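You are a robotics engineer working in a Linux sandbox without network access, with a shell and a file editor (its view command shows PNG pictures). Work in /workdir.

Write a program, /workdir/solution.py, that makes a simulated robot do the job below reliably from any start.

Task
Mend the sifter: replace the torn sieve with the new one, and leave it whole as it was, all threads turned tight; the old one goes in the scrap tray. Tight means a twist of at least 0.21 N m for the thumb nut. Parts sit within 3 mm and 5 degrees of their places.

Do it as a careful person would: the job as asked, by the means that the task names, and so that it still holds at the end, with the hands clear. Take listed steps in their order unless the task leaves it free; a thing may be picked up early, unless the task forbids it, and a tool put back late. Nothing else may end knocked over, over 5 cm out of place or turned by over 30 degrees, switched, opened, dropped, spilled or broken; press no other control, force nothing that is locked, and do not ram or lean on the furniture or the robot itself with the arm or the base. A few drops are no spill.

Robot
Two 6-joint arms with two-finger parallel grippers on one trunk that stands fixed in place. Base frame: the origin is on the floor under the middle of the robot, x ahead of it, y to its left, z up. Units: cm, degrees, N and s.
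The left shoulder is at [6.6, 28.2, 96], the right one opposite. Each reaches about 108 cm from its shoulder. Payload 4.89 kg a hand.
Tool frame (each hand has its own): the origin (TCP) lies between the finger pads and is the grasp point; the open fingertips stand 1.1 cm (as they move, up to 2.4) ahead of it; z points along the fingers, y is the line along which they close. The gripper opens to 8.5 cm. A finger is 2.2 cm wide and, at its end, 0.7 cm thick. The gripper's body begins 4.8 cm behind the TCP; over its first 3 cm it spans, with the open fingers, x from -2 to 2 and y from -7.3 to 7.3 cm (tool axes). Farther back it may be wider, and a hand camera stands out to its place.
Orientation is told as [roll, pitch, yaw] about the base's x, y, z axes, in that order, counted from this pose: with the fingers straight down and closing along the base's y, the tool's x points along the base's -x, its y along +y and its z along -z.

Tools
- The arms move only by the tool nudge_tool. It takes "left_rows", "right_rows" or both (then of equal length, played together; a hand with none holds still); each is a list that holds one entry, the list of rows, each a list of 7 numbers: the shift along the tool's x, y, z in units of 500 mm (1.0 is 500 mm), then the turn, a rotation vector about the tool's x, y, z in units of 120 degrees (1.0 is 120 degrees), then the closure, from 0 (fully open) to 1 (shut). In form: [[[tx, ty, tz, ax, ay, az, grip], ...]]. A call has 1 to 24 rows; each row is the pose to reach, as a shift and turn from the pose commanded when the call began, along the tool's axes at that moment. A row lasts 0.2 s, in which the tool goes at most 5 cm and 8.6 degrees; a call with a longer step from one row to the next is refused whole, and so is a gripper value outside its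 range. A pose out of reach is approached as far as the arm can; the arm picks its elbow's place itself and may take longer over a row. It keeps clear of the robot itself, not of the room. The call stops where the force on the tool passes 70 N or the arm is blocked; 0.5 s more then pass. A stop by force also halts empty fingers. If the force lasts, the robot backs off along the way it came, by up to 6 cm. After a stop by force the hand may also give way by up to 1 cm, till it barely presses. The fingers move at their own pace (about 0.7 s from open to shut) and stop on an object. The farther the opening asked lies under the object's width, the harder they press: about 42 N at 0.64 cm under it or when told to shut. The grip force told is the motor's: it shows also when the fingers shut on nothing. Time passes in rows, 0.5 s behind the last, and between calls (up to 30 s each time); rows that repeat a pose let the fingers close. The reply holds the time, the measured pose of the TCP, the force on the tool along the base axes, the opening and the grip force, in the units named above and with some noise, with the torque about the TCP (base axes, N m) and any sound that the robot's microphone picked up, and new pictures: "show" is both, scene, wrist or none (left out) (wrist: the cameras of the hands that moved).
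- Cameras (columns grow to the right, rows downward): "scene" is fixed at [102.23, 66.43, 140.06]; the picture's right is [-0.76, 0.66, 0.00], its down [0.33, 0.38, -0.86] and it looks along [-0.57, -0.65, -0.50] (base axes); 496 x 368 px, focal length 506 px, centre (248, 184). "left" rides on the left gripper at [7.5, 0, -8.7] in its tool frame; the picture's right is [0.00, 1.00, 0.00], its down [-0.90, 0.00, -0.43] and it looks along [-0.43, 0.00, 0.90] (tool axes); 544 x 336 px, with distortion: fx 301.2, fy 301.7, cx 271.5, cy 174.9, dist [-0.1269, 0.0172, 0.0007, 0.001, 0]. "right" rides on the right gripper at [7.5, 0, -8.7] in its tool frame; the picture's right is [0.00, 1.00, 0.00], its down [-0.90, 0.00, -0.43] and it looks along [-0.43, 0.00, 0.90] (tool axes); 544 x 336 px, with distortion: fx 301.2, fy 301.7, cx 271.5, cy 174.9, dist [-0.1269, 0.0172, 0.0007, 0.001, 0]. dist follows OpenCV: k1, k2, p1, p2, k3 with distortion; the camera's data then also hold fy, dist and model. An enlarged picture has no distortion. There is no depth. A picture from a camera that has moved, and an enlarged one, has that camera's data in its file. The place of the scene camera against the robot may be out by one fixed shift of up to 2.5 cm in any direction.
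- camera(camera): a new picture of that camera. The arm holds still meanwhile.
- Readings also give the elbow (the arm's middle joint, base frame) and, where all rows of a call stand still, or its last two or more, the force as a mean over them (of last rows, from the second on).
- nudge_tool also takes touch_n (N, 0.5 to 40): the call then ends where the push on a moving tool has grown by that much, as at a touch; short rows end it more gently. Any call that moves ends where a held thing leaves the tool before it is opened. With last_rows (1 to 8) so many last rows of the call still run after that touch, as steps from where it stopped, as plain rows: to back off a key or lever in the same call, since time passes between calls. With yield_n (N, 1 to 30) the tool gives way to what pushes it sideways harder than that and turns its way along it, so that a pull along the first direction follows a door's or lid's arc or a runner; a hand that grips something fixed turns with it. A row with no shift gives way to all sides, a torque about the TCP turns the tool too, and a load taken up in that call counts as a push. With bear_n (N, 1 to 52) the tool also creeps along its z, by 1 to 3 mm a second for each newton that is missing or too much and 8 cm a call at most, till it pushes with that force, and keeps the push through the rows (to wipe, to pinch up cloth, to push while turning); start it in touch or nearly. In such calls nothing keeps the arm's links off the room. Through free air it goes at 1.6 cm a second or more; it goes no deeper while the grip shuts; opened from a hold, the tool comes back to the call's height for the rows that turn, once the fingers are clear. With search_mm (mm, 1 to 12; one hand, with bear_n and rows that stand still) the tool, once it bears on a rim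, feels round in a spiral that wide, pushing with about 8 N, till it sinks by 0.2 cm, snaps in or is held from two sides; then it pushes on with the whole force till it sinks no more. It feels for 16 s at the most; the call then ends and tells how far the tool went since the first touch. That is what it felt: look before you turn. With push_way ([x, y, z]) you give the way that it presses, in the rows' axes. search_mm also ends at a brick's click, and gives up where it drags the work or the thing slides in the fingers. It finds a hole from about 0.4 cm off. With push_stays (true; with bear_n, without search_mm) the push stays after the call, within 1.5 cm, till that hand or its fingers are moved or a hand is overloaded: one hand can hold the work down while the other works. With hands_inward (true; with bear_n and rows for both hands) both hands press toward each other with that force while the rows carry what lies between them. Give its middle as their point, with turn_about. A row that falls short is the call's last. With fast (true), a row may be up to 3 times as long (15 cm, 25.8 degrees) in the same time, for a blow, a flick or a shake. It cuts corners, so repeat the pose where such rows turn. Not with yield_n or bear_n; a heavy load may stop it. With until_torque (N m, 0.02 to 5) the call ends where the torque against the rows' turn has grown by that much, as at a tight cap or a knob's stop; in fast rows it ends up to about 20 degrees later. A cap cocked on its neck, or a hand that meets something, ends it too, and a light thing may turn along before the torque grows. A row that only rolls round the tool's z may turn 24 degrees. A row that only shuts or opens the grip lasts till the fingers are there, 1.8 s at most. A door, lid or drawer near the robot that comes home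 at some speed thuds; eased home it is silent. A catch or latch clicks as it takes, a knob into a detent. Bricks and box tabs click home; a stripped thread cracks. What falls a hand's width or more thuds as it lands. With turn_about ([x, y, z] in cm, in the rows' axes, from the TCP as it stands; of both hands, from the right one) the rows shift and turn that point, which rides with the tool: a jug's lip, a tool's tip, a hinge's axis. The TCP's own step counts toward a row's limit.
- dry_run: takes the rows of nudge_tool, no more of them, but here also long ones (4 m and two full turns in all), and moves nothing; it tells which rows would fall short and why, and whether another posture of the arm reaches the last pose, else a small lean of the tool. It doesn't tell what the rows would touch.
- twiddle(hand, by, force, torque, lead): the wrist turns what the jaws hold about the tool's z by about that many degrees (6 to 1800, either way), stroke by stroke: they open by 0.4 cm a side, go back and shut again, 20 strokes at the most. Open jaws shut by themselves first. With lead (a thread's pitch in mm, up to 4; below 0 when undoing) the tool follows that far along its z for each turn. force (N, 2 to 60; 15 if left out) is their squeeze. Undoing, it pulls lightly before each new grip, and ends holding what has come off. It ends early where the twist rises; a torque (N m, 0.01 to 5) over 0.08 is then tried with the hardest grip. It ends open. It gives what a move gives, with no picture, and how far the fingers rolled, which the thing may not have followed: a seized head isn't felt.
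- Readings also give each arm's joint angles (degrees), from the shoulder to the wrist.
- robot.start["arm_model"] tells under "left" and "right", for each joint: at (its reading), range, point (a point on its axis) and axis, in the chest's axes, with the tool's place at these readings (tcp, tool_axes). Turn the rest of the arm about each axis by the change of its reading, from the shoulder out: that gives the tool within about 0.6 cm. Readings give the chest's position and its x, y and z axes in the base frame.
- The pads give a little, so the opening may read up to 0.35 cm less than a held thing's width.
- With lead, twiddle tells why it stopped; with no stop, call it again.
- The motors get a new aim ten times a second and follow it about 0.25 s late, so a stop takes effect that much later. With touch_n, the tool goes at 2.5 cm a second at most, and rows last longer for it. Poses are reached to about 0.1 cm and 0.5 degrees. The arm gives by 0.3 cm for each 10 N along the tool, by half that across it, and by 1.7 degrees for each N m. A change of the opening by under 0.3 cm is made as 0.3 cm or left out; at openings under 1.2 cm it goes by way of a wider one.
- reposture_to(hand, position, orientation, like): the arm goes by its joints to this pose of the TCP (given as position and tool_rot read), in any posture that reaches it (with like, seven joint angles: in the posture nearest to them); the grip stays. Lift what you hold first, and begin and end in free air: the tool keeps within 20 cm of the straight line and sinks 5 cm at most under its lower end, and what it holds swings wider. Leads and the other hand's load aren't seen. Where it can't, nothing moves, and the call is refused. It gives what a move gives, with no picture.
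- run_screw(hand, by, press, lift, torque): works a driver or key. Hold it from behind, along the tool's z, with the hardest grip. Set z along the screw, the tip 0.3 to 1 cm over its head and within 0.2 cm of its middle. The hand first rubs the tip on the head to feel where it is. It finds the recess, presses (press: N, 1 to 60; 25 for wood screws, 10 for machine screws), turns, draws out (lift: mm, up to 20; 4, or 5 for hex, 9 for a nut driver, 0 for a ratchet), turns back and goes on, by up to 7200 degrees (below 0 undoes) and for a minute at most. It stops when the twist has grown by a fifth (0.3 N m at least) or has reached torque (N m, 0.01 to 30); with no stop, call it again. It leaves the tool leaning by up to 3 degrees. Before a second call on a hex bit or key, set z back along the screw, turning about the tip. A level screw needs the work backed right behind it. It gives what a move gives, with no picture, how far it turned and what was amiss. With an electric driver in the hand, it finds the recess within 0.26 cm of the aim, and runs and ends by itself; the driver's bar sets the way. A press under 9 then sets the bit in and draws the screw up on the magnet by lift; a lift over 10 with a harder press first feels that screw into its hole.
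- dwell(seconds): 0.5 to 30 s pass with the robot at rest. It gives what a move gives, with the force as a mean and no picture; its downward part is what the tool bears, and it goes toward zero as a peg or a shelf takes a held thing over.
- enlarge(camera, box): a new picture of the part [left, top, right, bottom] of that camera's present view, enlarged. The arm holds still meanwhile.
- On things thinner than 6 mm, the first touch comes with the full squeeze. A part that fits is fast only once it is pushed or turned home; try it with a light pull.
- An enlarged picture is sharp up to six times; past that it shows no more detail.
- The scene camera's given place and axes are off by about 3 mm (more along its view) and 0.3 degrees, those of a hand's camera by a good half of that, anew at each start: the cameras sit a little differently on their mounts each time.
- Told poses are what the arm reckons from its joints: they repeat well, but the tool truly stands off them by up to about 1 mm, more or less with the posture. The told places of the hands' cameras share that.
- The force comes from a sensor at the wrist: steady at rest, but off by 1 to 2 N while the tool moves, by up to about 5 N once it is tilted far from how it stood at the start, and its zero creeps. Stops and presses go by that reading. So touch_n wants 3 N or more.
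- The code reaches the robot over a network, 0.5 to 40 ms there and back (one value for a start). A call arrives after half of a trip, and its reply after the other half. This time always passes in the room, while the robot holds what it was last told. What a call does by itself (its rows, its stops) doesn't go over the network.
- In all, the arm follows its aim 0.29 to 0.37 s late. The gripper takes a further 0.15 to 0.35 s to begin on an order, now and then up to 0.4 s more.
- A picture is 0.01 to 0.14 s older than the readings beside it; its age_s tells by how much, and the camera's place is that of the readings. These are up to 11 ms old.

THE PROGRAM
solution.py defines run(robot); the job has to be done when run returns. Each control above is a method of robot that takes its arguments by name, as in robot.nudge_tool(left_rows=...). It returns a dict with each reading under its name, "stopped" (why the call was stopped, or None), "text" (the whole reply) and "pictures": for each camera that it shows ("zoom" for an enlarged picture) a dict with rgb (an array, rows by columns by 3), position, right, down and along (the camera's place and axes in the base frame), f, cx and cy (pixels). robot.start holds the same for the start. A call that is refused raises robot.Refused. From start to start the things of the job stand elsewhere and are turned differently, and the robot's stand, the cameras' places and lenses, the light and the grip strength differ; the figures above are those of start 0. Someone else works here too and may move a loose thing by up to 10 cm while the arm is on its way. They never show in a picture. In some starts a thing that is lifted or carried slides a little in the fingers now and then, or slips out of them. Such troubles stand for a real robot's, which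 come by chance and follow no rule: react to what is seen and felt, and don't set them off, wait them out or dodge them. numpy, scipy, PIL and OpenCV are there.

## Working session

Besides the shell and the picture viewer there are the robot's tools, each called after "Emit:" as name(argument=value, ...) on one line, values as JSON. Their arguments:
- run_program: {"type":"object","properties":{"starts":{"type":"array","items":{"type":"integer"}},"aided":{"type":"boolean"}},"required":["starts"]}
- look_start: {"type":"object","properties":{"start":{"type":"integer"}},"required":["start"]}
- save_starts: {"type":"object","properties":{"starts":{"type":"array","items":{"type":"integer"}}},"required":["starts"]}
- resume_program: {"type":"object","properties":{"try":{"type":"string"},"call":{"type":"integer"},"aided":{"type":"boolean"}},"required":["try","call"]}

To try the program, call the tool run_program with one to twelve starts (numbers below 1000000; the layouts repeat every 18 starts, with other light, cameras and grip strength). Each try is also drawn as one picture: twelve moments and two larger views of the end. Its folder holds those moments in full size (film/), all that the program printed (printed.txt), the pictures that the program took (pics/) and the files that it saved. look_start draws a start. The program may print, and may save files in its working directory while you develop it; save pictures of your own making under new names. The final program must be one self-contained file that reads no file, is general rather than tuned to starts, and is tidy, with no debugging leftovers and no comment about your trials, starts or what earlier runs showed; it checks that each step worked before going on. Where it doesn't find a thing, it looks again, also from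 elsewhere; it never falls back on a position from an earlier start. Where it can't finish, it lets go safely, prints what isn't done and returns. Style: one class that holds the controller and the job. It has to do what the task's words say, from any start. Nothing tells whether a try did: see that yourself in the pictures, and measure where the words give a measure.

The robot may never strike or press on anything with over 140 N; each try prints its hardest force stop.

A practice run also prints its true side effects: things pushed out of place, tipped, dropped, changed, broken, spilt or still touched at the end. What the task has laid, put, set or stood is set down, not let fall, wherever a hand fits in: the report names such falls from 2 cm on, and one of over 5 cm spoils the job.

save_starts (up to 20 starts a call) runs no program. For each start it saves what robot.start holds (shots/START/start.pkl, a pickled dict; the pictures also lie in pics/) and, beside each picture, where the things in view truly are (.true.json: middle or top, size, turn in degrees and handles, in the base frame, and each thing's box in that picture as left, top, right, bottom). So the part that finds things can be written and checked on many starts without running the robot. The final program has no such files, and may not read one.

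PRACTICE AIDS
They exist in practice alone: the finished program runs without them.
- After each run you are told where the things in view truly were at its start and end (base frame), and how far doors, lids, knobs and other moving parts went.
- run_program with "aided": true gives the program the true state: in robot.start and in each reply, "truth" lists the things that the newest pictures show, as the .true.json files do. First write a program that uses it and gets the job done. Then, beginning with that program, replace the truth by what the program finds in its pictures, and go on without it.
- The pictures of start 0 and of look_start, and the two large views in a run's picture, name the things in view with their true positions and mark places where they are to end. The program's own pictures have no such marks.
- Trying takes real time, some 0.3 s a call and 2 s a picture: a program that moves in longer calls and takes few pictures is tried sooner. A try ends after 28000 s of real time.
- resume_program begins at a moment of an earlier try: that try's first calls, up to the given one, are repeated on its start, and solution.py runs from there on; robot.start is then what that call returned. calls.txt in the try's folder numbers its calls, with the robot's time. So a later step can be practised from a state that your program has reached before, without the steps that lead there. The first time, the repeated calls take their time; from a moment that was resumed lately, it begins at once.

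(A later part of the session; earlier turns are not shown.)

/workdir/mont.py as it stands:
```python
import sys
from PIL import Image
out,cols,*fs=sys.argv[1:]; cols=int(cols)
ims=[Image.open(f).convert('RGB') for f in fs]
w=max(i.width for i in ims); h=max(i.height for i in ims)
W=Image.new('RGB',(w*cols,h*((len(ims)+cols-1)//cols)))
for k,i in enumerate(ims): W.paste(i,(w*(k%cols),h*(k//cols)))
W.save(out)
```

View /workdir/pics/t.png

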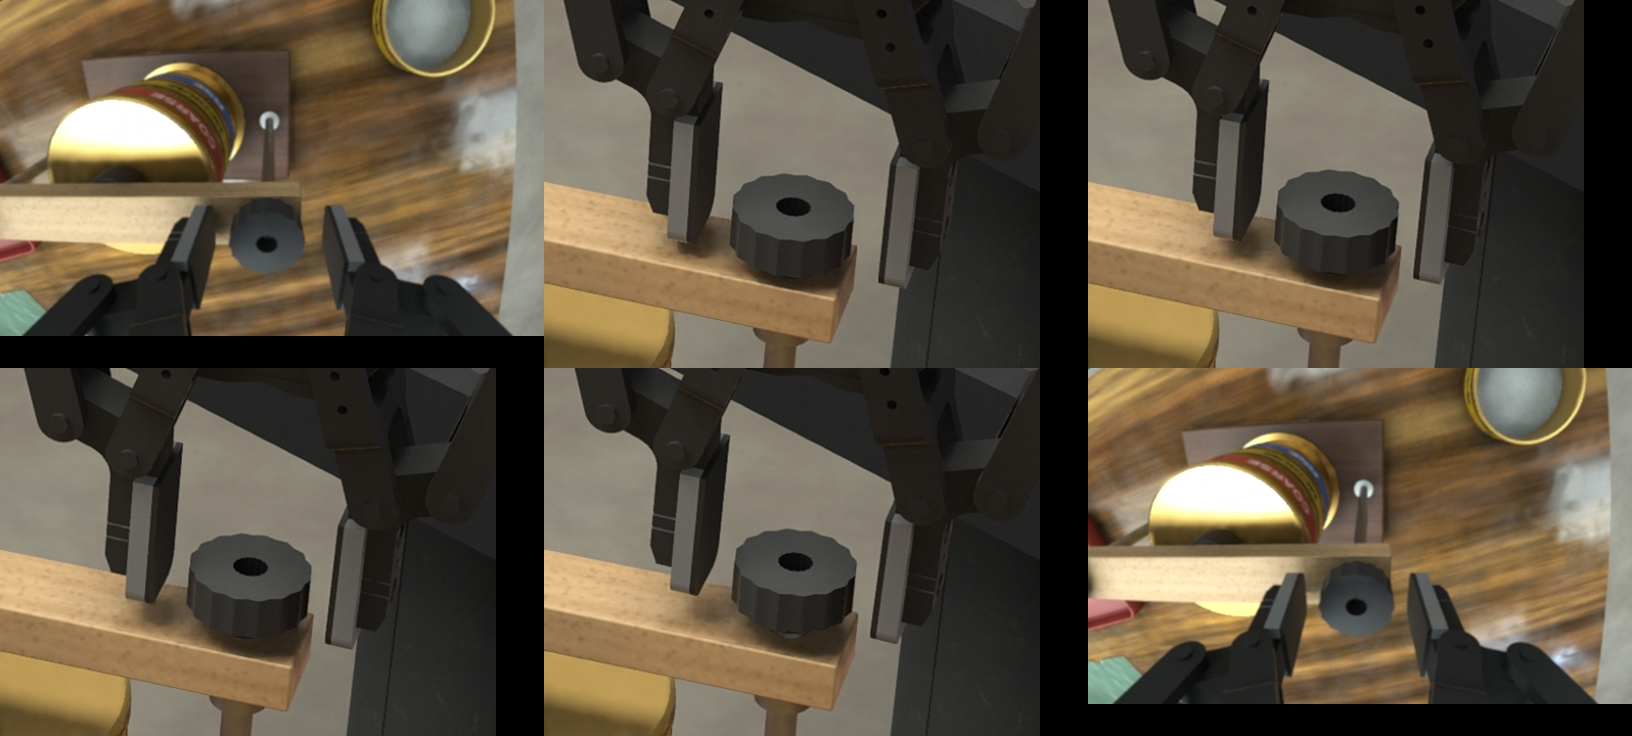

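```bash
cd /workdir; cat > dev/base.py <<'E'
import numpy as np, cv2, pickle, math
from scipy.spatial.transform import Rotation as Rot
R0=np.diag([-1.,1.,-1.])
def rpy(r): return Rot.from_euler('xyz',r,degrees=True).as_matrix()@R0
def down(yaw,tilt=0.):
    return rpy([0,0,yaw])@Rot.from_euler('y',tilt,degrees=True).as_matrix()
def rv2(v): return Rot.from_rotvec(v,degrees=True).as_matrix()
class B:
    def __init__(s,robot):
        s.r=robot; s.last=robot.start; s.grip={'left':0.,'right':0.}; s.n=0
        s.cmd={h:s.pose(h) for h in s.grip}
    def pose(s,h): return np.array(s.last[h+'_position']),rpy(s.last[h+'_tool_rot'])
    def call(s,name,**k):
        o=getattr(s.r,name)(**k)
        if 'left_position' in o: s.last=o
        return o
    def rows(s,h,poses,**k):
        p0,Ra=s.cmd[h]; rows=[]
        for p,R,g in poses:
            rows.append([*map(float,Ra.T@(p-p0)/50),*map(float,Rot.from_matrix(Ra.T@R).as_rotvec(degrees=True)/120),float(g)])
        o=s.call('nudge_tool',**{h+'_rows':[rows]},**k)
        s.cmd[h]=(np.array(poses[-1][0]),poses[-1][1]); s.grip[h]=poses[-1][2]
        if o['stopped']:
            pm,Rm=s.pose(h); d=poses[-1][0]-p0
            if np.linalg.norm(d)>1e-3 and 'until_torque' not in k: s.cmd[h]=(p0+d*((pm-p0)@d)/(d@d),poses[-1][1])
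            else: s.cmd[h]=(pm,Rm)
        return o
    def move(s,h,p,R=None,grip=None,step=4.5,ang=8.,hold=0,**k):
        p0,Ra=s.cmd[h]; p=np.array(p,float)
        if R is None: R=Ra
        if grip is not None: s.grip[h]=grip
        d=p-p0; rv=Rot.from_matrix(Ra.T@R).as_rotvec(degrees=True)
        n=max(1,math.ceil(np.linalg.norm(d)/step),math.ceil(np.linalg.norm(rv)/ang))
        P=[(p0+d*min(1,i/n),Ra@rv2(rv*min(1,i/n)),s.grip[h]) for i in range(1,n+1+hold)]
        while P:
            o=s.rows(h,P[:24],**k); P=P[24:]
            if o['stopped']: break
        return o
    def roll(s,h,by,dz=0,ang=20,**k):
        p0,Ra=s.cmd[h]; n=math.ceil(abs(by)/ang)
        rows=[[0,0,-dz*i/n/50,0,0,by*i/n/120,s.grip[h]] for i in range(1,n+1)]
        o=s.call('nudge_tool',**{h+'_rows':[rows]},**k)
        s.cmd[h]=(p0-Ra[:,2]*dz,Ra@rv2([0,0,by]))
        if o['stopped']:
            pm,Rm=s.pose(h); a=Rot.from_matrix(Ra.T@Rm).as_rotvec(degrees=True)[2]
            if a*by<0 and abs(a)>10: a+=360*np.sign(by)
            s.cmd[h]=(p0-Ra[:,2]*dz*a/by,Ra@rv2([0,0,a]))
        return o
    def g(s,h,grip): return s.move(h,s.cmd[h][0],grip=grip,hold=1)
    def show(s,h,tag=''):
        l=s.last; p,R=s.pose(h); pc,Rc=s.cmd[h]
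        print(tag,'t',l['time'],l[h+'_position'],l[h+'_tool_rot'][2],'err',np.round(p-pc,2),np.round(Rot.from_matrix(R@Rc.T).as_rotvec(degrees=True),1),'F',l[h+'_contact_force'],'T',l[h+'_ft_torque'],'w',l[h+'_grip_width'],l[h+'_grip_force'],'j',l[h+'_joint angles'][6],(l['stopped'] or '')[:90],[v for k,v in l.items() if 'sound' in k or 'hear' in k] or '')
    def save(s,name,pic,o):
        pic=dict(pic); pic['truth']=o.get('truth'); pic['reply']={k:v for k,v in s.last.items() if k not in('pictures','truth','text')}
        pickle.dump(pic,open(name+'.pkl','wb'))
        cv2.imwrite(name+'.png',pic['rgb'][:,:,::-1])
    def pic(s,cam,name):
        o=s.call('camera',camera=cam); p=o['pictures'][cam]; s.save(name,p,o); return p
    def zoom(s,cam,box,name):
        o=s.call('enlarge',camera=cam,box=[int(b) for b in box]); p=o['pictures']['zoom']; s.save(name,p,o); return p
    def look(s,h,target,dist,yaw,tilt=0):
        R=down(yaw,tilt)
        al=R@np.array([-.43,0,.9027]); c=np.array(target)-al*dist
        return s.move(h,c-R@np.array([7.5,0,-8.7]),R)
def tr(b,names):
    o=b.call('camera',camera='scene')
    print('   TRUE',[(t['name'],t.get('centre'),t['yaw'],t.get('tilt')) for t in o['truth'] if any(n in t['name'] for n in names)])
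    return o['truth']
def head(o): print('   ',[l for l in o['text'].split('\n') if not l.startswith(('right_','chest','left_j','left_e'))])
E
cat > dev/e3.py <<'E'
def run(robot):
    b=B(robot); h='left'
    b.cmd[h]=(b.cmd[h][0],down(0))
    nut=np.array([51.85,24.4,97.9])
    b.move(h,nut+[0,0,6],down(0),grip=.5); b.show(h)
    for i in range(3):
        b.move(h,nut+[0,0,3]); b.show(h,'dn')
        b.move(h,nut+[0,0,6]); b.show(h,'up')
    b.move(h,nut+[0,0,6],hold=10); b.show(h,'hold')
    b.roll(h,160); b.show(h,'roll')
    b.move(h,nut,step=1); b.show(h,'at')
    b.g(h,1); b.show(h,'grip')
    for i in range(8):
        b.roll(h,-2); b.show(h,'loosen')
    tr(b,['nut','stand'])
    b.roll(h,-304,.11); b.show(h,'stroke')
    for k in range(8):
        b.g(h,.53); b.roll(h,320); b.show(h,'back'); b.g(h,1); b.show(h,'  grip')
        b.roll(h,-320,.111); b.show(h,'  stroke'); tr(b,['nut','stand'])
        p=b.cmd[h][0].copy(); b.move(h,p+[0,0,.15]); b.show(h,'  pull'); b.move(h,p)
    b.zoom('scene',[283,180,363,240],'b2')
E
cat dev/base.py dev/e3.py > solution.py
```

```text
(no output)
```

Emit:
run_program(starts=[0], aided=true)

```text
start 0: the program ran to its end; ended at 130 s after 78 calls; force stops 0; side effects: sieve nut is still touched; picture: runs/004_start0/film.png
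truly, at the start (base frame, cm): sifter stand middle [55.7, 17.3, 86.0], turned -62.0 degrees; sieve pan middle [55.7, 17.3, 79.7], turned -62.0 degrees; blue sieve middle [55.7, 17.3, 82.9], turned -62.0 degrees; new sieve middle [36.6, 32.4, 77.9], turned -114.0 degrees; red sieve middle [55.7, 17.3, 89.3], turned -62.0 degrees; sieve lid middle [55.7, 17.3, 92.2], turned -62.0 degrees; clamp bar middle [55.7, 17.3, 94.4], turned -62.0 degrees; thumb nut middle [51.8, 24.4, 95.9], turned -62.0 degrees; thumb nut middle [59.5, 10.3, 95.9], turned -62.0 degrees; torn sieve middle [55.7, 17.3, 86.1], turned -62.0 degrees; scrap tray top [79.9, -5.0, 76.4], turned -45.0 degrees
truly, at the end (base frame, cm): sifter stand middle [55.6, 17.4, 86.0], turned -62.0 degrees; sieve pan middle [55.6, 17.4, 79.7], turned -62.0 degrees; blue sieve middle [55.6, 17.4, 82.9], turned -62.0 degrees; new sieve middle [36.6, 32.4, 77.9], turned -114.0 degrees; red sieve middle [55.6, 17.4, 89.3], turned -62.0 degrees; sieve lid middle [55.6, 17.4, 92.2], turned -62.0 degrees; clamp bar middle [55.6, 17.4, 94.4], turned -62.0 degrees; thumb nut middle [51.8, 24.4, 96.8], turned -62.0 degrees; thumb nut middle [59.5, 10.3, 95.9], turned -61.0 degrees; torn sieve middle [55.6, 17.4, 86.1], turned -62.0 degrees; scrap tray top [79.9, -5.0, 76.4], turned -45.0 degrees
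 w 2.93 42.3 j 165.0  
   TRUE [('sifter stand', [55.6, 17.4, 86.0], -62.0, 0), ('thumb nut', [51.8, 24.4, 96.6], 57.0, 0), ('thumb nut', [59.5, 10.3, 95.9], -61.0, 0)]
  pull t 90.4 [51.93, 24.36, 98.65] 159.9 err [ 0.08 -0.04 -0.07] [-0.  -0.3 -0.1] F [-0.1, -0.7, -3.0] T [0.09, -0.07, 0.01] w 2.93 41.8 j 165.1  
back t 96.7 [51.92, 24.39, 98.55] -160.1 err [ 0.07 -0.01 -0.02] [ 0.1  0.1 -0.1] F [-0.5, 0.0, 0.5] T [0.01, -0.05, 0.0] w 4.0 0.1 j -154.9  
  grip t 98.4 [51.92, 24.4, 98.56] -160.1 err [ 0.07  0.   -0.01] [ 0.1  0.1 -0.1] F [-0.6, 0.6, 1.0] T [0.01, -0.03, -0.02] w 2.95 41.5 j -154.9  
  stroke t 102.3 [51.92, 24.42, 98.7] 159.8 err [0.07 0.02 0.02] [ 0.1 -0.1 -0.2] F [-1.0, -0.6, 0.2] T [0.09, -0.13, 0.01] w 2.95 41.7 j 165.0  
   TRUE [('sifter stand', [55.6, 17.4, 86.0], -62.0, 0), ('thumb nut', [51.8, 24.4, 96.7], 17.0, 0), ('thumb nut', [59.5, 10.3, 95.9], -61.0, 0)]
  pull t 103.3 [51.89, 24.39, 98.84] 159.9 err [ 0.04 -0.01  0.01] [ 0.1 -0.1 -0.1] F [-0.4, -0.8, -0.3] T [0.13, -0.04, 0.0] w 2.95 41.7 j 165.0  
back t 109.6 [51.91, 24.39, 98.71] -160.1 err [ 0.06 -0.01  0.03] [-0.2 -0.2 -0.1] F [-0.2, -0.2, 0.2] T [0.04, -0.02, 0.01] w 4.05 0.0 j -155.1  
  grip t 111.3 [51.91, 24.4, 98.72] -160.2 err [0.06 0.   0.04] [-0.2 -0.2 -0.2] F [-0.1, -0.2, 0.6] T [0.03, -0.01, 0.01] w 3.0 42.3 j -155.1  
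  stroke t 115.2 [51.92, 24.4, 98.77] 160.0 err [ 0.07  0.   -0.02] [-0.1 -0.1 -0. ] F [-0.9, -1.1, 0.3] T [0.17, -0.13, -0.01] w 3.0 41.5 j 165.1  
   TRUE [('sifter stand', [55.6, 17.4, 86.0], -62.0, 0), ('thumb nut', [51.8, 24.4, 96.7], -22.0, 0), ('thumb nut', [59.5, 10.3, 95.9], -61.0, 0)]
  pull t 116.2 [51.9, 24.4, 98.96] 160.0 err [0.05 0.   0.02] [-0.1 -0.1 -0. ] F [-0.2, -0.9, -0.6] T [0.11, -0.03, 0.0] w 3.0 41.7 j 165.1  
back t 122.6 [51.9, 24.4, 98.8] -160.1 err [0.05 0.   0.01] [-0.   0.1 -0.1] F [-0.4, -1.1, -0.1] T [0.15, -0.04, 0.01] w 3.96 0.1 j -154.9  
  grip t 124.3 [51.9, 24.4, 98.8] -160.1 err [0.05 0.   0.01] [-0.   0.1 -0.1] F [-0.5, -1.3, 0.0] T [0.18, -0.04, 0.0] w 2.93 42.0 j -154.9  
  stroke t 128.2 [51.9, 24.42, 98.9] 159.9 err [0.05 0.02 0.  ] [-0.  -0.1 -0.1] F [-0.2, -0.7, 0.2] T [0.1, -0.04, 0.01] w 2.93 42.0 j 165.0  
   TRUE [('sifter stand', [55.6, 17.4, 86.0], -62.0, 0), ('thumb nut', [51.8, 24.4, 96.8], -62.0, 0), ('thumb nut', [59.5, 10.3, 95.9], -61.0, 0)]
  pull t 129.2 [51.89, 24.41, 99.06] 159.9 err [0.04 0.01 0.01] [ 0.1 -0.1 -0.1] F [-0.3, -0.8, -0.1] T [0.11, -0.03, 0.01] w 2.93 42.1 j 165.1
```

```bash
cd /workdir; cat runs/004_start0/printed.txt | sed 's/sifter //; s/thumb //g'| cut -c1-200
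```

```text
 t 1.7 [51.9, 24.45, 103.96] 0.0 err [0.05 0.05 0.06] [-0.2 -0.1 -0. ] F [-0.4, -0.9, 0.4] T [0.12, -0.04, 0.02] w 4.33 0.1 j 5.0  
dn t 2.6 [51.89, 24.44, 100.97] 0.0 err [0.04 0.04 0.07] [-0.3 -0.1 -0. ] F [-0.6, -0.7, 0.8] T [0.09, -0.08, 0.02] w 4.33 0.0 j 5.0  
up t 3.6 [51.91, 24.41, 103.92] 0.0 err [0.06 0.01 0.02] [ 0.  -0.2  0. ] F [-0.9, -0.7, -0.2] T [0.08, -0.1, -0.03] w 4.33 0.2 j 5.1  
dn t 4.5 [51.89, 24.42, 100.9] 0.0 err [0.04 0.02 0.  ] [0. 0. 0.] F [-0.4, -0.5, 0.2] T [0.09, -0.05, 0.0] w 4.33 0.0 j 5.1  
up t 5.4 [51.9, 24.42, 103.93] 0.0 err [0.05 0.02 0.03] [ 0.  -0.2  0. ] F [-0.8, -0.9, -0.5] T [0.13, -0.11, -0.02] w 4.33 0.0 j 5.1  
dn t 6.3 [51.9, 24.4, 100.98] 0.0 err [0.05 0.   0.08] [0. 0. 0.] F [-0.1, -0.1, 0.6] T [0.0, 0.0, 0.02] w 4.33 0.0 j 5.2  
up t 7.2 [51.89, 24.39, 104.0] 0.0 err [ 0.04 -0.01  0.1 ] [ 0.  -0.2  0. ] F [-1.3, -0.5, 0.2] T [0.08, -0.19, -0.01] w 4.33 0.0 j 5.1  
hold t 10.1 [51.89, 24.39, 103.99] 0.0 err [ 0.04 -0.01  0.09] [ 0.  -0.1  0. ] F [-1.1, -0.5, 0.3] T [0.08, -0.16, -0.01] w 4.33 0.0 j 5.1  
roll t 12.4 [51.9, 24.38, 103.99] -160.1 err [ 0.05 -0.02  0.09] [ 0.  -0.1 -0.1] F [-0.4, -1.1, -0.1] T [0.15, -0.04, -0.01] w 4.33 0.0 j -154.9  
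at t 14.3 [51.92, 24.44, 97.91] -160.0 err [0.07 0.04 0.01] [ 0.  -0.1 -0. ] F [-0.6, -0.2, 0.0] T [0.04, -0.08, 0.01] w 4.33 0.1 j -154.9  
grip t 16.0 [51.92, 24.42, 97.92] -160.0 err [0.07 0.02 0.02] [-0.1 -0.1 -0. ] F [-1.0, -0.9, 0.7] T [0.0, -0.19, 0.01] w 2.95 41.9 j -154.9  
loosen t 16.9 [51.92, 24.42, 97.92] -158.2 err [0.07 0.02 0.02] [-0.1 -0.1 -0.2] F [-0.2, -0.3, 0.9] T [0.03, -0.03, -0.06] w 2.95 41.5 j -153.0  
loosen t 17.9 [51.92, 24.42, 97.93] -156.3 err [0.07 0.02 0.03] [-0.1 -0.1 -0.3] F [0.3, -0.7, 0.8] T [0.12, 0.05, -0.05] w 2.95 41.8 j -151.1  
loosen t 18.8 [51.92, 24.42, 97.93] -154.3 err [0.07 0.02 0.03] [-0.  -0.1 -0.3] F [-0.5, -1.4, 1.1] T [0.21, -0.05, -0.06] w 2.95 41.5 j -149.2  
loosen t 19.7 [51.92, 24.42, 97.93] -152.1 err [0.07 0.02 0.03] [-0.  -0.1 -0.1] F [-0.2, -1.2, 0.7] T [0.16, -0.02, -0.04] w 2.95 41.3 j -147.0  
loosen t 20.6 [51.92, 24.42, 97.93] -150.0 err [0.07 0.02 0.03] [-0.  -0.1 -0. ] F [-0.5, -0.7, 0.3] T [0.11, -0.05, -0.04] w 2.95 42.1 j -144.9  
loosen t 21.5 [51.92, 24.42, 97.93] -148.0 err [0.07 0.02 0.03] [-0.  -0.1 -0. ] F [-0.3, -1.0, 0.7] T [0.26, 0.0, -0.02] w 2.95 41.5 j -142.9  
loosen t 22.4 [51.92, 24.42, 97.93] -146.0 err [0.07 0.02 0.03] [-0.  -0.1 -0. ] F [0.0, -0.6, 1.5] T [0.21, 0.08, -0.02] w 2.95 41.4 j -140.8  
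loosen t 23.3 [51.92, 24.42, 97.93] -144.0 err [0.07 0.02 0.03] [ 0.1 -0.1 -0. ] F [-0.3, -0.3, 0.7] T [0.02, 0.0, -0.02] w 2.95 41.9 j -138.8  
   TRUE [('stand', [55.7, 17.4, 86.0], -62.0, 0), ('nut', [51.8, 24.4, 96.0], -45.0, 0), ('nut', [59.5, 10.3, 95.9], -62.0, 0)]
stroke t 27.2 [51.92, 24.38, 98.06] 160.0 err [ 0.07 -0.02  0.05] [ 0.2 -0.2  0. ] F [-0.9, -0.2, 0.4] T [0.04, -0.12, -0.02] w 2.95 41.7 j 165.2  
back t 32.6 [51.92, 24.39, 98.07] -160.2 err [ 0.07 -0.01  0.06] [ 0.   0.  -0.2] F [-0.9, -0.5, 0.3] T [0.08, -0.13, 0.0] w 4.05 0.0 j -155.0  
  grip t 34.1 [51.92, 24.39, 98.07] -160.3 err [ 0.07 -0.01  0.06] [ 0.1  0.  -0.3] F [-1.3, -0.8, 0.6] T [0.12, -0.18, 0.0] w 3.0 42.3 j -155.1  
  stroke t 38.0 [51.9, 24.38, 98.17] 159.8 err [ 0.05 -0.02  0.05] [ 0.1 -0.1 -0.2] F [-0.7, -0.5, 0.3] T [0.1, -0.08, -0.03] w 3.0 42.0 j 165.0  
   TRUE [('stand', [55.7, 17.4, 86.0], -62.0, 0), ('nut', [51.8, 24.4, 96.2], -141.0, 0), ('nut', [59.5, 10.3, 95.9], -62.0, 0)]
  pull t 39.0 [51.9, 24.38, 98.17] 159.8 err [ 0.05 -0.02 -0.1 ] [ 0.1 -0.1 -0.2] F [-0.2, -0.6, -3.0] T [0.07, -0.05, 0.0] w 3.0 41.9 j 165.1  
back t 45.5 [51.92, 24.37, 98.18] -160.2 err [ 0.07 -0.03  0.06] [ 0.   0.  -0.2] F [-0.7, -0.9, 0.2] T [0.12, -0.09, 0.0] w 3.96 0.2 j -155.0  
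  grip t 47.0 [51.92, 24.39, 98.19] -160.2 err [ 0.07 -0.01  0.07] [ 0.1  0.  -0.2] F [-0.7, -0.8, -0.5] T [0.31, -0.09, -0.03] w 2.93 42.2 j -155.0  
  stroke t 50.9 [51.89, 24.37, 98.32] 159.9 err [ 0.04 -0.03  0.09] [ 0.   0.  -0.1] F [-0.6, -0.2, 0.5] T [0.06, -0.12, -0.03] w 2.93 41.9 j 165.1  
   TRUE [('stand', [55.6, 17.4, 86.0], -62.0, 0), ('nut', [51.8, 24.4, 96.3], 178.0, 0), ('nut', [59.5, 10.3, 95.9], -62.0, 0)]
  pull t 51.9 [51.89, 24.37, 98.32] 160.0 err [ 0.04 -0.03 -0.06] [ 0.1 -0.  -0. ] F [-0.8, -0.6, -2.3] T [0.07, -0.13, 0.02] w 2.93 41.8 j 165.2  
back t 58.2 [51.92, 24.4, 98.27] -160.2 err [0.07 0.   0.04] [-0.2 -0.2 -0.2] F [-1.3, -0.9, 0.1] T [0.13, -0.18, -0.01] w 4.0 0.3 j -155.2  
  grip t 59.9 [51.93, 24.43, 98.27] -160.3 err [0.08 0.03 0.04] [-0.2 -0.2 -0.3] F [-1.1, -1.1, 0.5] T [0.13, -0.14, -0.01] w 2.95 42.1 j -155.2  
  stroke t 63.8 [51.91, 24.41, 98.39] 159.8 err [0.06 0.01 0.05] [-0.1 -0.1 -0.2] F [-0.6, -0.4, -0.1] T [0.09, -0.1, -0.03] w 2.95 41.8 j 164.9  
   TRUE [('stand', [55.6, 17.4, 86.0], -62.0, 0), ('nut', [51.8, 24.4, 96.4], 138.0, 0), ('nut', [59.5, 10.3, 95.9], -62.0, 0)]
  pull t 64.8 [51.91, 24.41, 98.39] 159.8 err [ 0.06  0.01 -0.1 ] [-0.1 -0.1 -0.2] F [-0.6, -0.5, -3.3] T [0.07, -0.11, -0.01] w 2.95 41.6 j 164.9  
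back t 71.1 [51.91, 24.39, 98.39] -160.0 err [ 0.06 -0.01  0.05] [ 0.1  0.1 -0. ] F [0.0, -0.6, -1.2] T [0.08, 0.01, 0.0] w 4.05 0.0 j -154.8  
  grip t 72.6 [51.91, 24.42, 98.41] -160.0 err [0.06 0.02 0.07] [-0.2 -0.2 -0. ] F [-0.2, 0.2, 0.4] T [0.16, 0.0, 0.0] w 3.0 41.9 j -154.9  
  stroke t 76.6 [51.91, 24.38, 98.52] 159.9 err [ 0.06 -0.02  0.07] [-0.2 -0.2 -0.1] F [0.7, -0.6, 0.1] T [0.1, 0.09, -0.02] w 3.0 42.1 j 165.0  
   TRUE [('stand', [55.6, 17.4, 86.0], -62.0, 0), ('nut', [51.8, 24.4, 96.5], 98.0, 0), ('nut', [59.5, 10.3, 95.9], -62.0, 0)]
  pull t 77.5 [51.91, 24.38, 98.52] 160.0 err [ 0.06 -0.02 -0.08] [-0.2 -0.2 -0. ] F [0.8, -0.7, -2.7] T [0.09, 0.07, -0.02] w 3.0 41.8 j 165.0  
back t 83.8 [51.91, 24.37, 98.52] -160.3 err [ 0.06 -0.03  0.07] [ 0.   0.  -0.3] F [-0.6, -0.7, -0.2] T [0.1, -0.07, 0.0] w 3.96 0.1 j -155.1  
  grip t 85.6 [51.9, 24.39, 98.53] -159.8 err [ 0.05 -0.01  0.08] [0.1 0.  0.2] F [-0.8, -0.2, -0.3] T [0.17, -0.13, 0.04] w 2.93 41.7 j -154.6  
  stroke t 89.5 [51.93, 24.36, 98.65] 159.8 err [ 0.08 -0.04  0.08] [-0.  -0.3 -0.2] F [-0.3, -0.2, 0.1] T [0.04, -0.05, -0.02] w 2.93 42.3 j 165.0  
   TRUE [('stand', [55.6, 17.4, 86.0], -62.0, 0), ('nut', [51.8, 24.4, 96.6], 57.0, 0), ('nut', [59.5, 10.3, 95.9], -61.0, 0)]
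  pull t 90.4 [51.93, 24.36, 98.65] 159.9 err [ 0.08 -0.04 -0.07] [-0.  -0.3 -0.1] F [-0.1, -0.7, -3.0] T [0.09, -0.07, 0.01] w 2.93 41.8 j 165.1  
back t 96.7 [51.92, 24.39, 98.55] -160.1 err [ 0.07 -0.01 -0.02] [ 0.1  0.1 -0.1] F [-0.5, 0.0, 0.5] T [0.01, -0.05, 0.0] w 4.0 0.1 j -154.9  
  grip t 98.4 [51.92, 24.4, 98.56] -160.1 err [ 0.07  0.   -0.01] [ 0.1  0.1 -0.1] F [-0.6, 0.6, 1.0] T [0.01, -0.03, -0.02] w 2.95 41.5 j -154.9  
  stroke t 102.3 [51.92, 24.42, 98.7] 159.8 err [0.07 0.02 0.02] [ 0.1 -0.1 -0.2] F [-1.0, -0.6, 0.2] T [0.09, -0.13, 0.01] w 2.95 41.7 j 165.0  
   TRUE [('stand', [55.6, 17.4, 86.0], -62.0, 0), ('nut', [51.8, 24.4, 96.7], 17.0, 0), ('nut', [59.5, 10.3, 95.9], -61.0, 0)]
  pull t 103.3 [51.89, 24.39, 98.84] 159.9 err [ 0.04 -0.01  0.01] [ 0.1 -0.1 -0.1] F [-0.4, -0.8, -0.3] T [0.13, -0.04, 0.0] w 2.95 41.7 j 165.0  
back t 109.6 [51.91, 24.39, 98.71] -160.1 err [ 0.06 -0.01  0.03] [-0.2 -0.2 -0.1] F [-0.2, -0.2, 0.2] T [0.04, -0.02, 0.01] w 4.05 0.0 j -155.1  
  grip t 111.3 [51.91, 24.4, 98.72] -160.2 err [0.06 0.   0.04] [-0.2 -0.2 -0.2] F [-0.1, -0.2, 0.6] T [0.03, -0.01, 0.01] w 3.0 42.3 j -155.1  
  stroke t 115.2 [51.92, 24.4, 98.77] 160.0 err [ 0.07  0.   -0.02] [-0.1 -0.1 -0. ] F [-0.9, -1.1, 0.3] T [0.17, -0.13, -0.01] w 3.0 41.5 j 165.1  
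   TRUE [('stand', [55.6, 17.4, 86.0], -62.0, 0), ('nut', [51.8, 24.4, 96.7], -22.0, 0), ('nut', [59.5, 10.3, 95.9], -61.0, 0)]
  pull t 116.2 [51.9, 24.4, 98.96] 160.0 err [0.05 0.   0.02] [-0.1 -0.1 -0. ] F [-0.2, -0.9, -0.6] T [0.11, -0.03, 0.0] w 3.0 41.7 j 165.1  
back t 122.6 [51.9, 24.4, 98.8] -160.1 err [0.05 0.   0.01] [-0.   0.1 -0.1] F [-0.4, -1.1, -0.1] T [0.15, -0.04, 0.01] w 3.96 0.1 j -154.9  
  grip t 124.3 [51.9, 24.4, 98.8] -160.1 err [0.05 0.   0.01] [-0.   0.1 -0.1] F [-0.5, -1.3, 0.0] T [0.18, -0.04, 0.0] w 2.93 42.0 j -154.9  
  stroke t 128.2 [51.9, 24.42, 98.9] 159.9 err [0.05 0.02 0.  ] [-0.  -0.1 -0.1] F [-0.2, -0.7, 0.2] T [0.1, -0.04, 0.01] w 2.93 42.0 j 165.0  
   TRUE [('stand', [55.6, 17.4, 86.0], -62.0, 0), ('nut', [51.8, 24.4, 96.8], -62.0, 0), ('nut', [59.5, 10.3, 95.9], -61.0, 0)]
  pull t 129.2 [51.89, 24.41, 99.06] 159.9 err [0.04 0.01 0.01] [ 0.1 -0.1 -0.1] F [-0.3, -0.8, -0.1] T [0.11, -0.03, 0.01] w 2.93 42.1 j 165.1  
```

```bash
cd /workdir; cat > dev/e4.py <<'E'
def find(T,n): return [np.array(t.get('centre',t.get('top'))) for t in T if t['name']==n]
def unscrew(b,h,nut,test=False):
    p=nut+[0,0,1.95]
    b.move(h,p+[0,0,5],down(0),grip=.52); b.roll(h,160,ang=24); b.move(h,p,step=1.5); b.g(h,1)
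    if test:
        b.roll(h,-60); 
        o=b.roll(h,40); b.show(h,'t40')
        for i in range(16):
            b.roll(h,2.5); b.show(h,'t%.1f'%(42.5+2.5*i))
            if abs(b.last[h+'_ft_torque'][2])>.42: break
        tr(b,['nut','stand'])
        b.roll(h,-2.5*(i+1)+20)
    for k in range(7):
        if k:
            b.g(h,.53)
            try: b.roll(h,320,ang=64,fast=True)
            except b.r.Refused as e: print(e); b.roll(h,320,ang=24)
            b.g(h,1)
        b.roll(h,-320,.111,ang=24)
    b.move(h,b.cmd[h][0]+[0,0,.15]); b.show(h,'pull')
    b.roll(h,160,ang=24)
    b.move(h,b.cmd[h][0]+[0,0,3],step=1); b.show(h,'off')
def put(b,h,xy,z,g,name,up=6):
    b.move(h,[*xy,b.cmd[h][0][2]]); b.move(h,[*xy,z+1]); b.show(h,name+' over')
    b.move(h,[*xy,z-1],step=.2,touch_n=4); b.show(h,name+' put'); b.g(h,g); b.move(h,b.cmd[h][0]+[0,0,up])
def run(robot):
    b=B(robot); h='left'; T=robot.start['truth']
    b.cmd[h]=(b.cmd[h][0],down(0))
    n1,n2=sorted(find(T,'thumb nut'),key=lambda a:a[0]); c=(n1+n2)/2
    unscrew(b,h,n1,True); b.pic(h,'c1'); b.zoom(h,[192,150,352,310],'c2'); b.zoom('scene',[283,160,363,240],'c3')
    put(b,h,[50,47],78.7,.4,'nut',3); b.pic(h,'c4'); b.zoom('scene',[396,270,496,368],'c4s'); b.move(h,[50,47,104])
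    unscrew(b,h,n2); put(b,h,[55,52],78.7,.4,'nut',8); b.pic(h,'c5'); b.move(h,[55,52,104])
    T=tr(b,['']); c=find(T,'clamp bar')[0]; yaw=[t['yaw'] for t in T if t['name']=='clamp bar'][0]
    b.look(h,n1,16,28); b.zoom(h,[222,135,322,215],'c6')
    b.move(h,c+[0,0,8],down(yaw),grip=.4); b.pic(h,'c7'); b.move(h,c+[0,0,1.7],step=1); b.g(h,1); b.show(h,'bar'); b.pic(h,'c8')
    b.move(h,c+[0,0,7],step=.7); b.show(h,'bar up'); b.pic(h,'c9'); b.zoom('scene',[200,150,350,260],'c10')
    put(b,h,[66,54],78.5,.4,'bar',12); b.pic(h,'c11'); b.move(h,[66,54,104])
    b.look(h,[*c[:2],93],22,28); b.pic(h,'c12'); b.zoom('scene',[200,180,350,290],'c13')
    b.look(h,n1,14,28); b.zoom(h,[222,135,322,215],'c14')
    b.move(h,[*c[:2],102],down(28-90),grip=.4); b.move(h,[*c[:2],94.9],step=1); b.g(h,1); b.show(h,'lid'); b.pic(h,'c15')
    b.move(h,[*c[:2],104],step=1); b.show(h,'lid up'); b.zoom('scene',[200,120,350,260],'c16')
    put(b,h,[74,32],80.2,.4,'lid',12); b.pic(h,'c17'); b.move(h,[74,32,104])
    b.look(h,[*c[:2],91],24,28); b.pic(h,'c18')
    tr(b,[''])
    n=down(yaw)[:,1]
    for name,z,xy,zz in [('red',91.3,[60,39],79.9),('torn',88.1,[79.9,-5],80.3)]:
        g=np.r_[c[:2]-n[:2]*4.85,z+.6]
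        b.move(h,[*g[:2],102],down(yaw),grip=.7); b.move(h,g,step=1.5); b.pic(h,name+'1'); b.g(h,1); b.show(h,name)
        b.move(h,g+[0,0,1.5],step=.3); b.show(h,name+' lift')
        b.move(h,[*g[:2],103],step=1.5); b.show(h,name+' up'); b.pic(h,name+'2'); b.zoom('scene',[200,120,350,260],name+'3')
        put(b,h,np.array(xy)-n[:2]*4.85,zz+.6,.7,name,12); b.pic(h,name+'4'); b.move(h,[*b.cmd[h][0][:2],104])
        b.move(h,b.cmd[h][0],grip=0); b.look(h,[*c[:2],z-3],24,28); b.pic(h,name+'5')
    tr(b,[''])
E
cat dev/base.py dev/e4.py > solution.py
```

```text
(no output)
```

Emit:
run_program(starts=[0], aided=true)

```text
start 0: the program ran to its end; ended at 296 s after 190 calls; force stops 0; side effects: none; picture: runs/005_start0/film.png
truly, at the start (base frame, cm): sifter stand middle [55.7, 17.3, 86.0], turned -62.0 degrees; sieve pan middle [55.7, 17.3, 79.7], turned -62.0 degrees; blue sieve middle [55.7, 17.3, 82.9], turned -62.0 degrees; new sieve middle [36.6, 32.4, 77.9], turned -114.0 degrees; red sieve middle [55.7, 17.3, 89.3], turned -62.0 degrees; sieve lid middle [55.7, 17.3, 92.2], turned -62.0 degrees; clamp bar middle [55.7, 17.3, 94.4], turned -62.0 degrees; thumb nut middle [51.8, 24.4, 95.9], turned -62.0 degrees; thumb nut middle [59.5, 10.3, 95.9], turned -62.0 degrees; torn sieve middle [55.7, 17.3, 86.1], turned -62.0 degrees; scrap tray top [79.9, -5.0, 76.4], turned -45.0 degrees
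truly, at the end (base frame, cm): sifter stand middle [55.7, 17.5, 86.0], turned -62.0 degrees; sieve pan middle [55.8, 17.6, 79.8], turned -62.0 degrees; blue sieve middle [55.8, 17.6, 83.0], turned -62.0 degrees; new sieve middle [36.6, 32.4, 77.9], turned -114.0 degrees; red sieve middle [61.3, 38.9, 77.9], turned -63.0 degrees; sieve lid middle [75.0, 31.3, 77.5], turned -62.0 degrees; clamp bar middle [68.2, 53.5, 76.7], turned -63.0 degrees; thumb nut middle [50.0, 47.2, 77.5], turned -180.0 degrees; thumb nut middle [57.0, 52.2, 76.8], turned -137.0 degrees; torn sieve middle [78.5, -6.4, 78.3], turned -63.0 degrees; scrap tray top [79.2, -5.5, 76.4], turned -46.0 degrees; scrap tray middle [79.2, -5.5, 77.5], turned -46.0 degrees
', [75.0, 31.3, 77.5], -62.0, 0), ('clamp bar', [68.2, 53.5, 76.7], -63.0, 0), ('thumb nut', [50.0, 47.2, 77.5], -180.0, 90), ('thumb nut', [57.0, 52.2, 76.8], -137.0, 0), ('torn sieve', [55.8, 17.6, 86.1], -62.0, 0), ('scrap tray', None, -45.0, None), ('scrap tray', [79.9, -5.0, 77.5], -45.0, 0)]
red t 250.3 [51.73, 15.5, 91.91] -63.8 err [0.27 0.45 0.01] [-0.2 -0.  -2.8] F [-2.2, -2.4, 0.1] T [0.12, 0.08, 0.02] w 0.41 38.5 j -48.5  
red lift t 252.0 [51.73, 15.52, 93.39] -63.7 err [ 0.27  0.47 -0.01] [-0.1  0.  -2.7] F [-1.1, -0.8, -1.4] T [0.1, -0.11, -0.02] w 0.41 38.6 j -48.4  
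red up t 254.1 [51.7, 15.52, 102.96] -63.7 err [ 0.24  0.47 -0.04] [-0.1  0.  -2.7] F [-0.8, -1.0, -1.3] T [0.13, -0.07, 0.01] w 0.41 37.9 j -48.4  
red over t 257.6 [57.1, 36.84, 81.48] -63.8 err [ 1.34  0.19 -0.02] [-0.1 -0.  -2.8] F [-0.1, -0.5, -0.9] T [0.05, 0.03, 0.0] w 0.41 38.5 j -73.1  
red put t 259.6 [57.13, 36.86, 80.47] -63.7 err [1.37 0.21 0.  ] [-0.  -0.1 -2.7] F [-0.5, -0.7, 0.2] T [0.09, -0.11, 0.05] w 0.41 38.6 j -73.1 stopped in row 8 (left hand): the force on the tool changed by as much as was asked; the c 
torn t 276.0 [51.74, 15.5, 88.74] -63.7 err [0.28 0.45 0.04] [-0.2  0.2 -2.7] F [-2.1, -1.3, 0.2] T [0.02, 0.12, 0.04] w 0.43 38.9 j -48.4  
torn lift t 277.7 [51.76, 15.54, 90.17] -63.7 err [ 0.3   0.49 -0.03] [-0.2  0.1 -2.7] F [-0.1, -0.1, -2.1] T [0.0, 0.03, 0.0] w 0.41 37.9 j -48.5  
torn up t 280.2 [51.69, 15.53, 103.03] -63.7 err [0.23 0.48 0.03] [-0.2  0.1 -2.7] F [-0.4, -0.1, -1.8] T [0.01, -0.01, 0.01] w 0.41 38.7 j -48.4  
torn over t 284.4 [74.91, -8.03, 82.02] -63.7 err [-0.75 -0.68  0.12] [-0.1 -0.3 -2.7] F [-0.6, -1.2, -1.0] T [0.16, -0.04, 0.03] w 0.41 39.0 j -36.8  
torn put t 286.7 [74.88, -8.03, 80.94] -63.7 err [-0.78 -0.68  0.  ] [-0.2 -0.3 -2.7] F [-0.3, -0.6, 0.9] T [0.06, 0.0, 0.01] w 0.41 38.9 j -36.8 stopped in row 9 (left hand): the force on the tool changed by as much as was asked; the c 
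   TRUE [('sifter stand', [55.7, 17.5, 86.0], -62.0, 0), ('sieve pan', [55.8, 17.6, 79.8], -62.0, 0), ('blue sieve', [55.8, 17.6, 83.0], -62.0, 0), ('new sieve', [36.6, 32.4, 77.9], -114.0, 0), ('red sieve', [61.3, 38.9, 77.9], -63.0, 0), ('sieve lid', [75.0, 31.3, 77.5], -62.0, 0), ('clamp bar', [68.2, 53.5, 76.7], -63.0, 0), ('thumb nut', [50.0, 47.2, 77.5], -180.0, 90), ('thumb nut', [57.0, 52.2, 76.8], -137.0, 0), ('torn sieve', [78.5, -6.4, 78.3], -63.0, 0), ('scrap tray', None, -46.0, None), ('scrap tray', [79.2, -5.5, 77.5], -46.0, 0)]
```

```bash
cd /workdir; cat runs/005_start0/printed.txt | sed 's/sifter //; s/thumb //g'| cut -c1-190 | uniq | head -48
```

```text
t40 t 9.4 [51.87, 24.35, 97.91] -139.5 err [ 0.07 -0.05  0.06] [-0.1  0.1  0.5] F [2.1, -3.4, 0.3] T [0.16, -0.02, 0.03] w 2.95 41.8 j -134.3  
t42.5 t 10.3 [51.87, 24.35, 97.91] -142.3 err [ 0.07 -0.05  0.06] [0.  0.1 0.2] F [-0.2, -0.9, -0.3] T [0.12, -0.01, 0.03] w 2.95 41.8 j -137.1  
t45.0 t 11.2 [51.87, 24.35, 97.91] -144.9 err [ 0.07 -0.05  0.06] [0.  0.1 0.1] F [-0.5, -0.5, 0.6] T [0.07, -0.06, 0.04] w 2.95 41.8 j -139.7  
t47.5 t 12.1 [51.87, 24.35, 97.91] -147.5 err [ 0.07 -0.05  0.06] [ 0.   0.1 -0. ] F [-1.0, -0.3, 0.0] T [0.06, -0.1, 0.03] w 2.95 41.9 j -142.3  
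t50.0 t 13.0 [51.87, 24.35, 97.91] -150.0 err [ 0.07 -0.05  0.06] [ 0.   0.1 -0. ] F [-0.4, -0.3, 0.3] T [0.07, -0.04, 0.05] w 2.95 42.1 j -144.8  
t52.5 t 13.9 [51.87, 24.36, 97.91] -152.4 err [ 0.07 -0.04  0.06] [0.  0.1 0.1] F [-0.9, -0.8, -0.1] T [0.13, -0.08, 0.07] w 2.95 40.9 j -147.2  
t55.0 t 14.8 [51.87, 24.36, 97.91] -154.9 err [ 0.07 -0.04  0.06] [0.  0.1 0.1] F [-0.4, -0.2, 0.6] T [0.04, -0.02, 0.09] w 2.95 42.1 j -149.7  
t57.5 t 15.7 [51.86, 24.36, 97.91] -157.3 err [ 0.06 -0.04  0.06] [0.1 0.1 0.2] F [-0.6, -1.1, 0.6] T [0.21, -0.05, 0.09] w 2.95 42.1 j -152.1  
t60.0 t 16.7 [51.86, 24.36, 97.91] -159.9 err [ 0.06 -0.04  0.06] [ 0.1 -0.1  0.1] F [0.1, -1.5, 0.8] T [0.14, -0.07, 0.09] w 2.95 41.7 j -154.6  
t62.5 t 17.6 [51.86, 24.36, 97.91] -162.3 err [ 0.06 -0.04  0.06] [ 0.1 -0.1  0.2] F [-0.7, -0.8, 0.6] T [0.02, -0.05, 0.14] w 2.95 42.3 j -157.0  
t65.0 t 18.6 [51.86, 24.37, 97.91] -164.6 err [ 0.06 -0.03  0.06] [ 0.1 -0.1  0.4] F [0.6, -2.0, 0.3] T [0.25, 0.02, 0.09] w 2.95 41.6 j -159.4  
t67.5 t 19.5 [51.86, 24.36, 97.91] -167.4 err [ 0.06 -0.04  0.06] [0.2 0.  0.1] F [-0.2, -1.1, 0.9] T [0.23, -0.01, 0.15] w 2.95 41.8 j -162.1  
t70.0 t 20.4 [51.84, 24.37, 97.91] -169.9 err [ 0.04 -0.03  0.06] [-0.  -0.3  0.1] F [-0.6, -1.0, 0.2] T [0.21, -0.02, 0.1] w 2.93 42.0 j -164.7  
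t72.5 t 21.3 [51.84, 24.38, 97.91] -172.2 err [ 0.04 -0.02  0.06] [-0.1 -0.3  0.3] F [-0.9, -0.7, 0.7] T [0.06, -0.1, 0.18] w 2.93 42.1 j -167.0  
t75.0 t 22.2 [51.84, 24.38, 97.91] -174.6 err [ 0.04 -0.02  0.06] [-0.1 -0.3  0.4] F [-0.2, -1.3, 0.5] T [0.19, -0.05, 0.17] w 2.93 41.9 j -169.4  
t77.5 t 23.1 [51.84, 24.38, 97.91] -177.3 err [ 0.04 -0.02  0.06] [-0.1 -0.3  0.2] F [-0.4, -0.6, 0.8] T [0.0, -0.06, 0.26] w 2.93 41.7 j -172.1  
t80.0 t 24.0 [51.85, 24.39, 97.91] -179.5 err [ 0.05 -0.01  0.06] [-0.1 -0.3  0.5] F [-0.3, -1.0, 0.8] T [0.19, -0.06, 0.22] w 2.93 41.3 j -174.3  
   TRUE [('stand', [55.7, 17.4, 86.0], -61.0, 0), ('nut', [51.8, 24.4, 95.9], -76.0, 0), ('nut', [59.5, 10.4, 95.9], -61.0, 0)]
row 1 steps farther than a row can; nothing moved
pull t 90.7 [51.87, 24.43, 98.82] 160.0 err [0.07 0.03 0.04] [-0.1  0.   0. ] F [-0.5, -0.4, 0.2] T [0.06, -0.07, -0.01] w 2.93 42.0 j 165.2  
off t 94.1 [51.82, 24.39, 101.8] -0.1 err [ 0.02 -0.01  0.02] [-0.1 -0.3 -0.1] F [-0.5, -0.6, -0.1] T [0.1, -0.08, -0.01] w 2.93 42.2 j 5.0  
nut over t 97.8 [50.11, 46.95, 79.8] -0.1 err [ 0.11 -0.05  0.1 ] [-0.  -0.3 -0.1] F [-0.3, -1.1, 0.7] T [0.16, -0.05, 0.0] w 2.95 29.5 j -24.1  
nut put t 100.5 [50.15, 47.04, 78.03] -0.1 err [0.15 0.04 0.  ] [-0.  -0.3 -0.1] F [-0.1, -0.8, 0.7] T [0.1, -0.06, 0.0] w 2.95 29.9 j -24.2 stopped in row 10 (left hand): the force on the t
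row 1 steps farther than a row can; nothing moved
pull t 178.8 [59.57, 10.36, 98.78] 157.1 err [0.07 0.06 0.  ] [-0.1 -0.1 -2.9] F [-0.5, -2.0, -0.1] T [0.3, -0.08, -0.01] w 2.95 41.5 j 175.2  
off t 182.3 [59.52, 10.39, 101.81] -2.7 err [0.02 0.09 0.03] [-0.2 -0.2 -2.7] F [-0.5, -0.6, -0.4] T [0.09, -0.06, -0.02] w 2.95 41.4 j 15.3  
nut over t 186.7 [57.06, 52.16, 79.63] -2.7 err [ 2.06  0.16 -0.07] [-0.  -0.2 -2.7] F [-0.4, -0.7, 0.5] T [0.11, -0.07, 0.01] w 2.88 41.9 j -29.0  
nut put t 188.8 [57.11, 52.2, 78.46] -2.7 err [2.11 0.2  0.  ] [-0.  -0.2 -2.7] F [-0.2, -0.3, 0.5] T [0.07, -0.04, 0.01] w 2.88 42.1 j -29.0 stopped in row 8 (left hand): the force on the t
   TRUE [('stand', [55.7, 17.4, 86.0], -61.0, 0), ('sieve pan', [55.7, 17.4, 79.7], -61.0, 0), ('blue sieve', [55.7, 17.4, 82.9], -61.0, 0), ('new sieve', [36.6, 32.4, 77.9], -114.0, 0), ('r
bar t 202.2 [55.94, 17.59, 96.24] -63.3 err [0.24 0.19 0.14] [-0.1  0.3 -2.3] F [-5.3, -1.5, 2.4] T [0.07, 0.07, 0.33] w 2.67 42.2 j -51.2  
bar up t 204.6 [56.07, 17.65, 101.51] -63.8 err [0.37 0.25 0.11] [ 0.  -0.1 -2.8] F [0.2, -0.3, -0.8] T [0.07, 0.03, 0.0] w 2.65 41.9 j -51.8  
bar over t 208.8 [68.17, 53.65, 79.5] -63.8 err [ 2.17 -0.35  0.  ] [ 0.  -0.1 -2.8] F [-0.1, -0.7, -0.3] T [0.1, -0.01, 0.0] w 2.65 42.1 j -86.6  
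bar put t 210.9 [68.18, 53.69, 78.49] -63.8 err [ 2.18 -0.31  0.  ] [ 0.  -0.1 -2.8] F [-0.5, -1.1, 0.5] T [0.15, -0.07, 0.03] w 2.65 41.9 j -86.7 stopped in row 8 (left hand): the force on 
lid t 227.1 [56.09, 17.65, 94.99] -64.9 err [0.39 0.25 0.09] [ 0.1 -0.2 -2.9] F [-2.1, -1.7, 0.5] T [0.13, -0.1, 0.01] w 3.0 42.2 j -52.9  
lid up t 229.9 [56.05, 17.7, 104.08] -64.9 err [0.35 0.3  0.08] [ 0.  -0.1 -2.9] F [-0.3, -0.5, -1.5] T [0.09, -0.05, -0.01] w 3.0 42.3 j -52.9  
lid over t 233.7 [75.09, 31.32, 81.31] -64.9 err [ 1.09 -0.68  0.11] [-0.2 -0.2 -2.9] F [-0.2, -1.3, -0.7] T [0.19, -0.02, 0.0] w 3.0 41.6 j -67.3  
lid put t 235.8 [75.05, 31.32, 80.26] -64.9 err [ 1.05 -0.68  0.  ] [-0.2 -0.3 -2.9] F [-0.2, -1.3, 0.8] T [0.22, -0.12, 0.02] w 3.0 41.9 j -67.3 stopped in row 8 (left hand): the force on t
   TRUE [('stand', [55.7, 17.5, 86.0], -62.0, 0), ('sieve pan', [55.8, 17.6, 79.7], -62.0, 0), ('blue sieve', [55.8, 17.6, 82.9], -62.0, 0), ('new sieve', [36.6, 32.4, 77.9], -114.0, 0), ('r
red t 250.3 [51.73, 15.5, 91.91] -63.8 err [0.27 0.45 0.01] [-0.2 -0.  -2.8] F [-2.2, -2.4, 0.1] T [0.12, 0.08, 0.02] w 0.41 38.5 j -48.5  
red lift t 252.0 [51.73, 15.52, 93.39] -63.7 err [ 0.27  0.47 -0.01] [-0.1  0.  -2.7] F [-1.1, -0.8, -1.4] T [0.1, -0.11, -0.02] w 0.41 38.6 j -48.4  
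red up t 254.1 [51.7, 15.52, 102.96] -63.7 err [ 0.24  0.47 -0.04] [-0.1  0.  -2.7] F [-0.8, -1.0, -1.3] T [0.13, -0.07, 0.01] w 0.41 37.9 j -48.4  
red over t 257.6 [57.1, 36.84, 81.48] -63.8 err [ 1.34  0.19 -0.02] [-0.1 -0.  -2.8] F [-0.1, -0.5, -0.9] T [0.05, 0.03, 0.0] w 0.41 38.5 j -73.1  
red put t 259.6 [57.13, 36.86, 80.47] -63.7 err [1.37 0.21 0.  ] [-0.  -0.1 -2.7] F [-0.5, -0.7, 0.2] T [0.09, -0.11, 0.05] w 0.41 38.6 j -73.1 stopped in row 8 (left hand): the force on the
torn t 276.0 [51.74, 15.5, 88.74] -63.7 err [0.28 0.45 0.04] [-0.2  0.2 -2.7] F [-2.1, -1.3, 0.2] T [0.02, 0.12, 0.04] w 0.43 38.9 j -48.4  
torn lift t 277.7 [51.76, 15.54, 90.17] -63.7 err [ 0.3   0.49 -0.03] [-0.2  0.1 -2.7] F [-0.1, -0.1, -2.1] T [0.0, 0.03, 0.0] w 0.41 37.9 j -48.5  
torn up t 280.2 [51.69, 15.53, 103.03] -63.7 err [0.23 0.48 0.03] [-0.2  0.1 -2.7] F [-0.4, -0.1, -1.8] T [0.01, -0.01, 0.01] w 0.41 38.7 j -48.4  
torn over t 284.4 [74.91, -8.03, 82.02] -63.7 err [-0.75 -0.68  0.12] [-0.1 -0.3 -2.7] F [-0.6, -1.2, -1.0] T [0.16, -0.04, 0.03] w 0.41 39.0 j -36.8  
torn put t 286.7 [74.88, -8.03, 80.94] -63.7 err [-0.78 -0.68  0.  ] [-0.2 -0.3 -2.7] F [-0.3, -0.6, 0.9] T [0.06, 0.0, 0.01] w 0.41 38.9 j -36.8 stopped in row 9 (left hand): the force on t
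```

```bash
cd /workdir; d=runs/005_start0; python3 mont.py pics/t.png 3 $d/c{1,2,3,4,5,6,8,9,10,11,12,13}.png;  python3 mont.py pics/t2.png 3 $d/c{14,15,16,17,18}.png $d/red{2,3,4,5}.png $d/torn{2,4,5}.png
```

```text
(no output)
```

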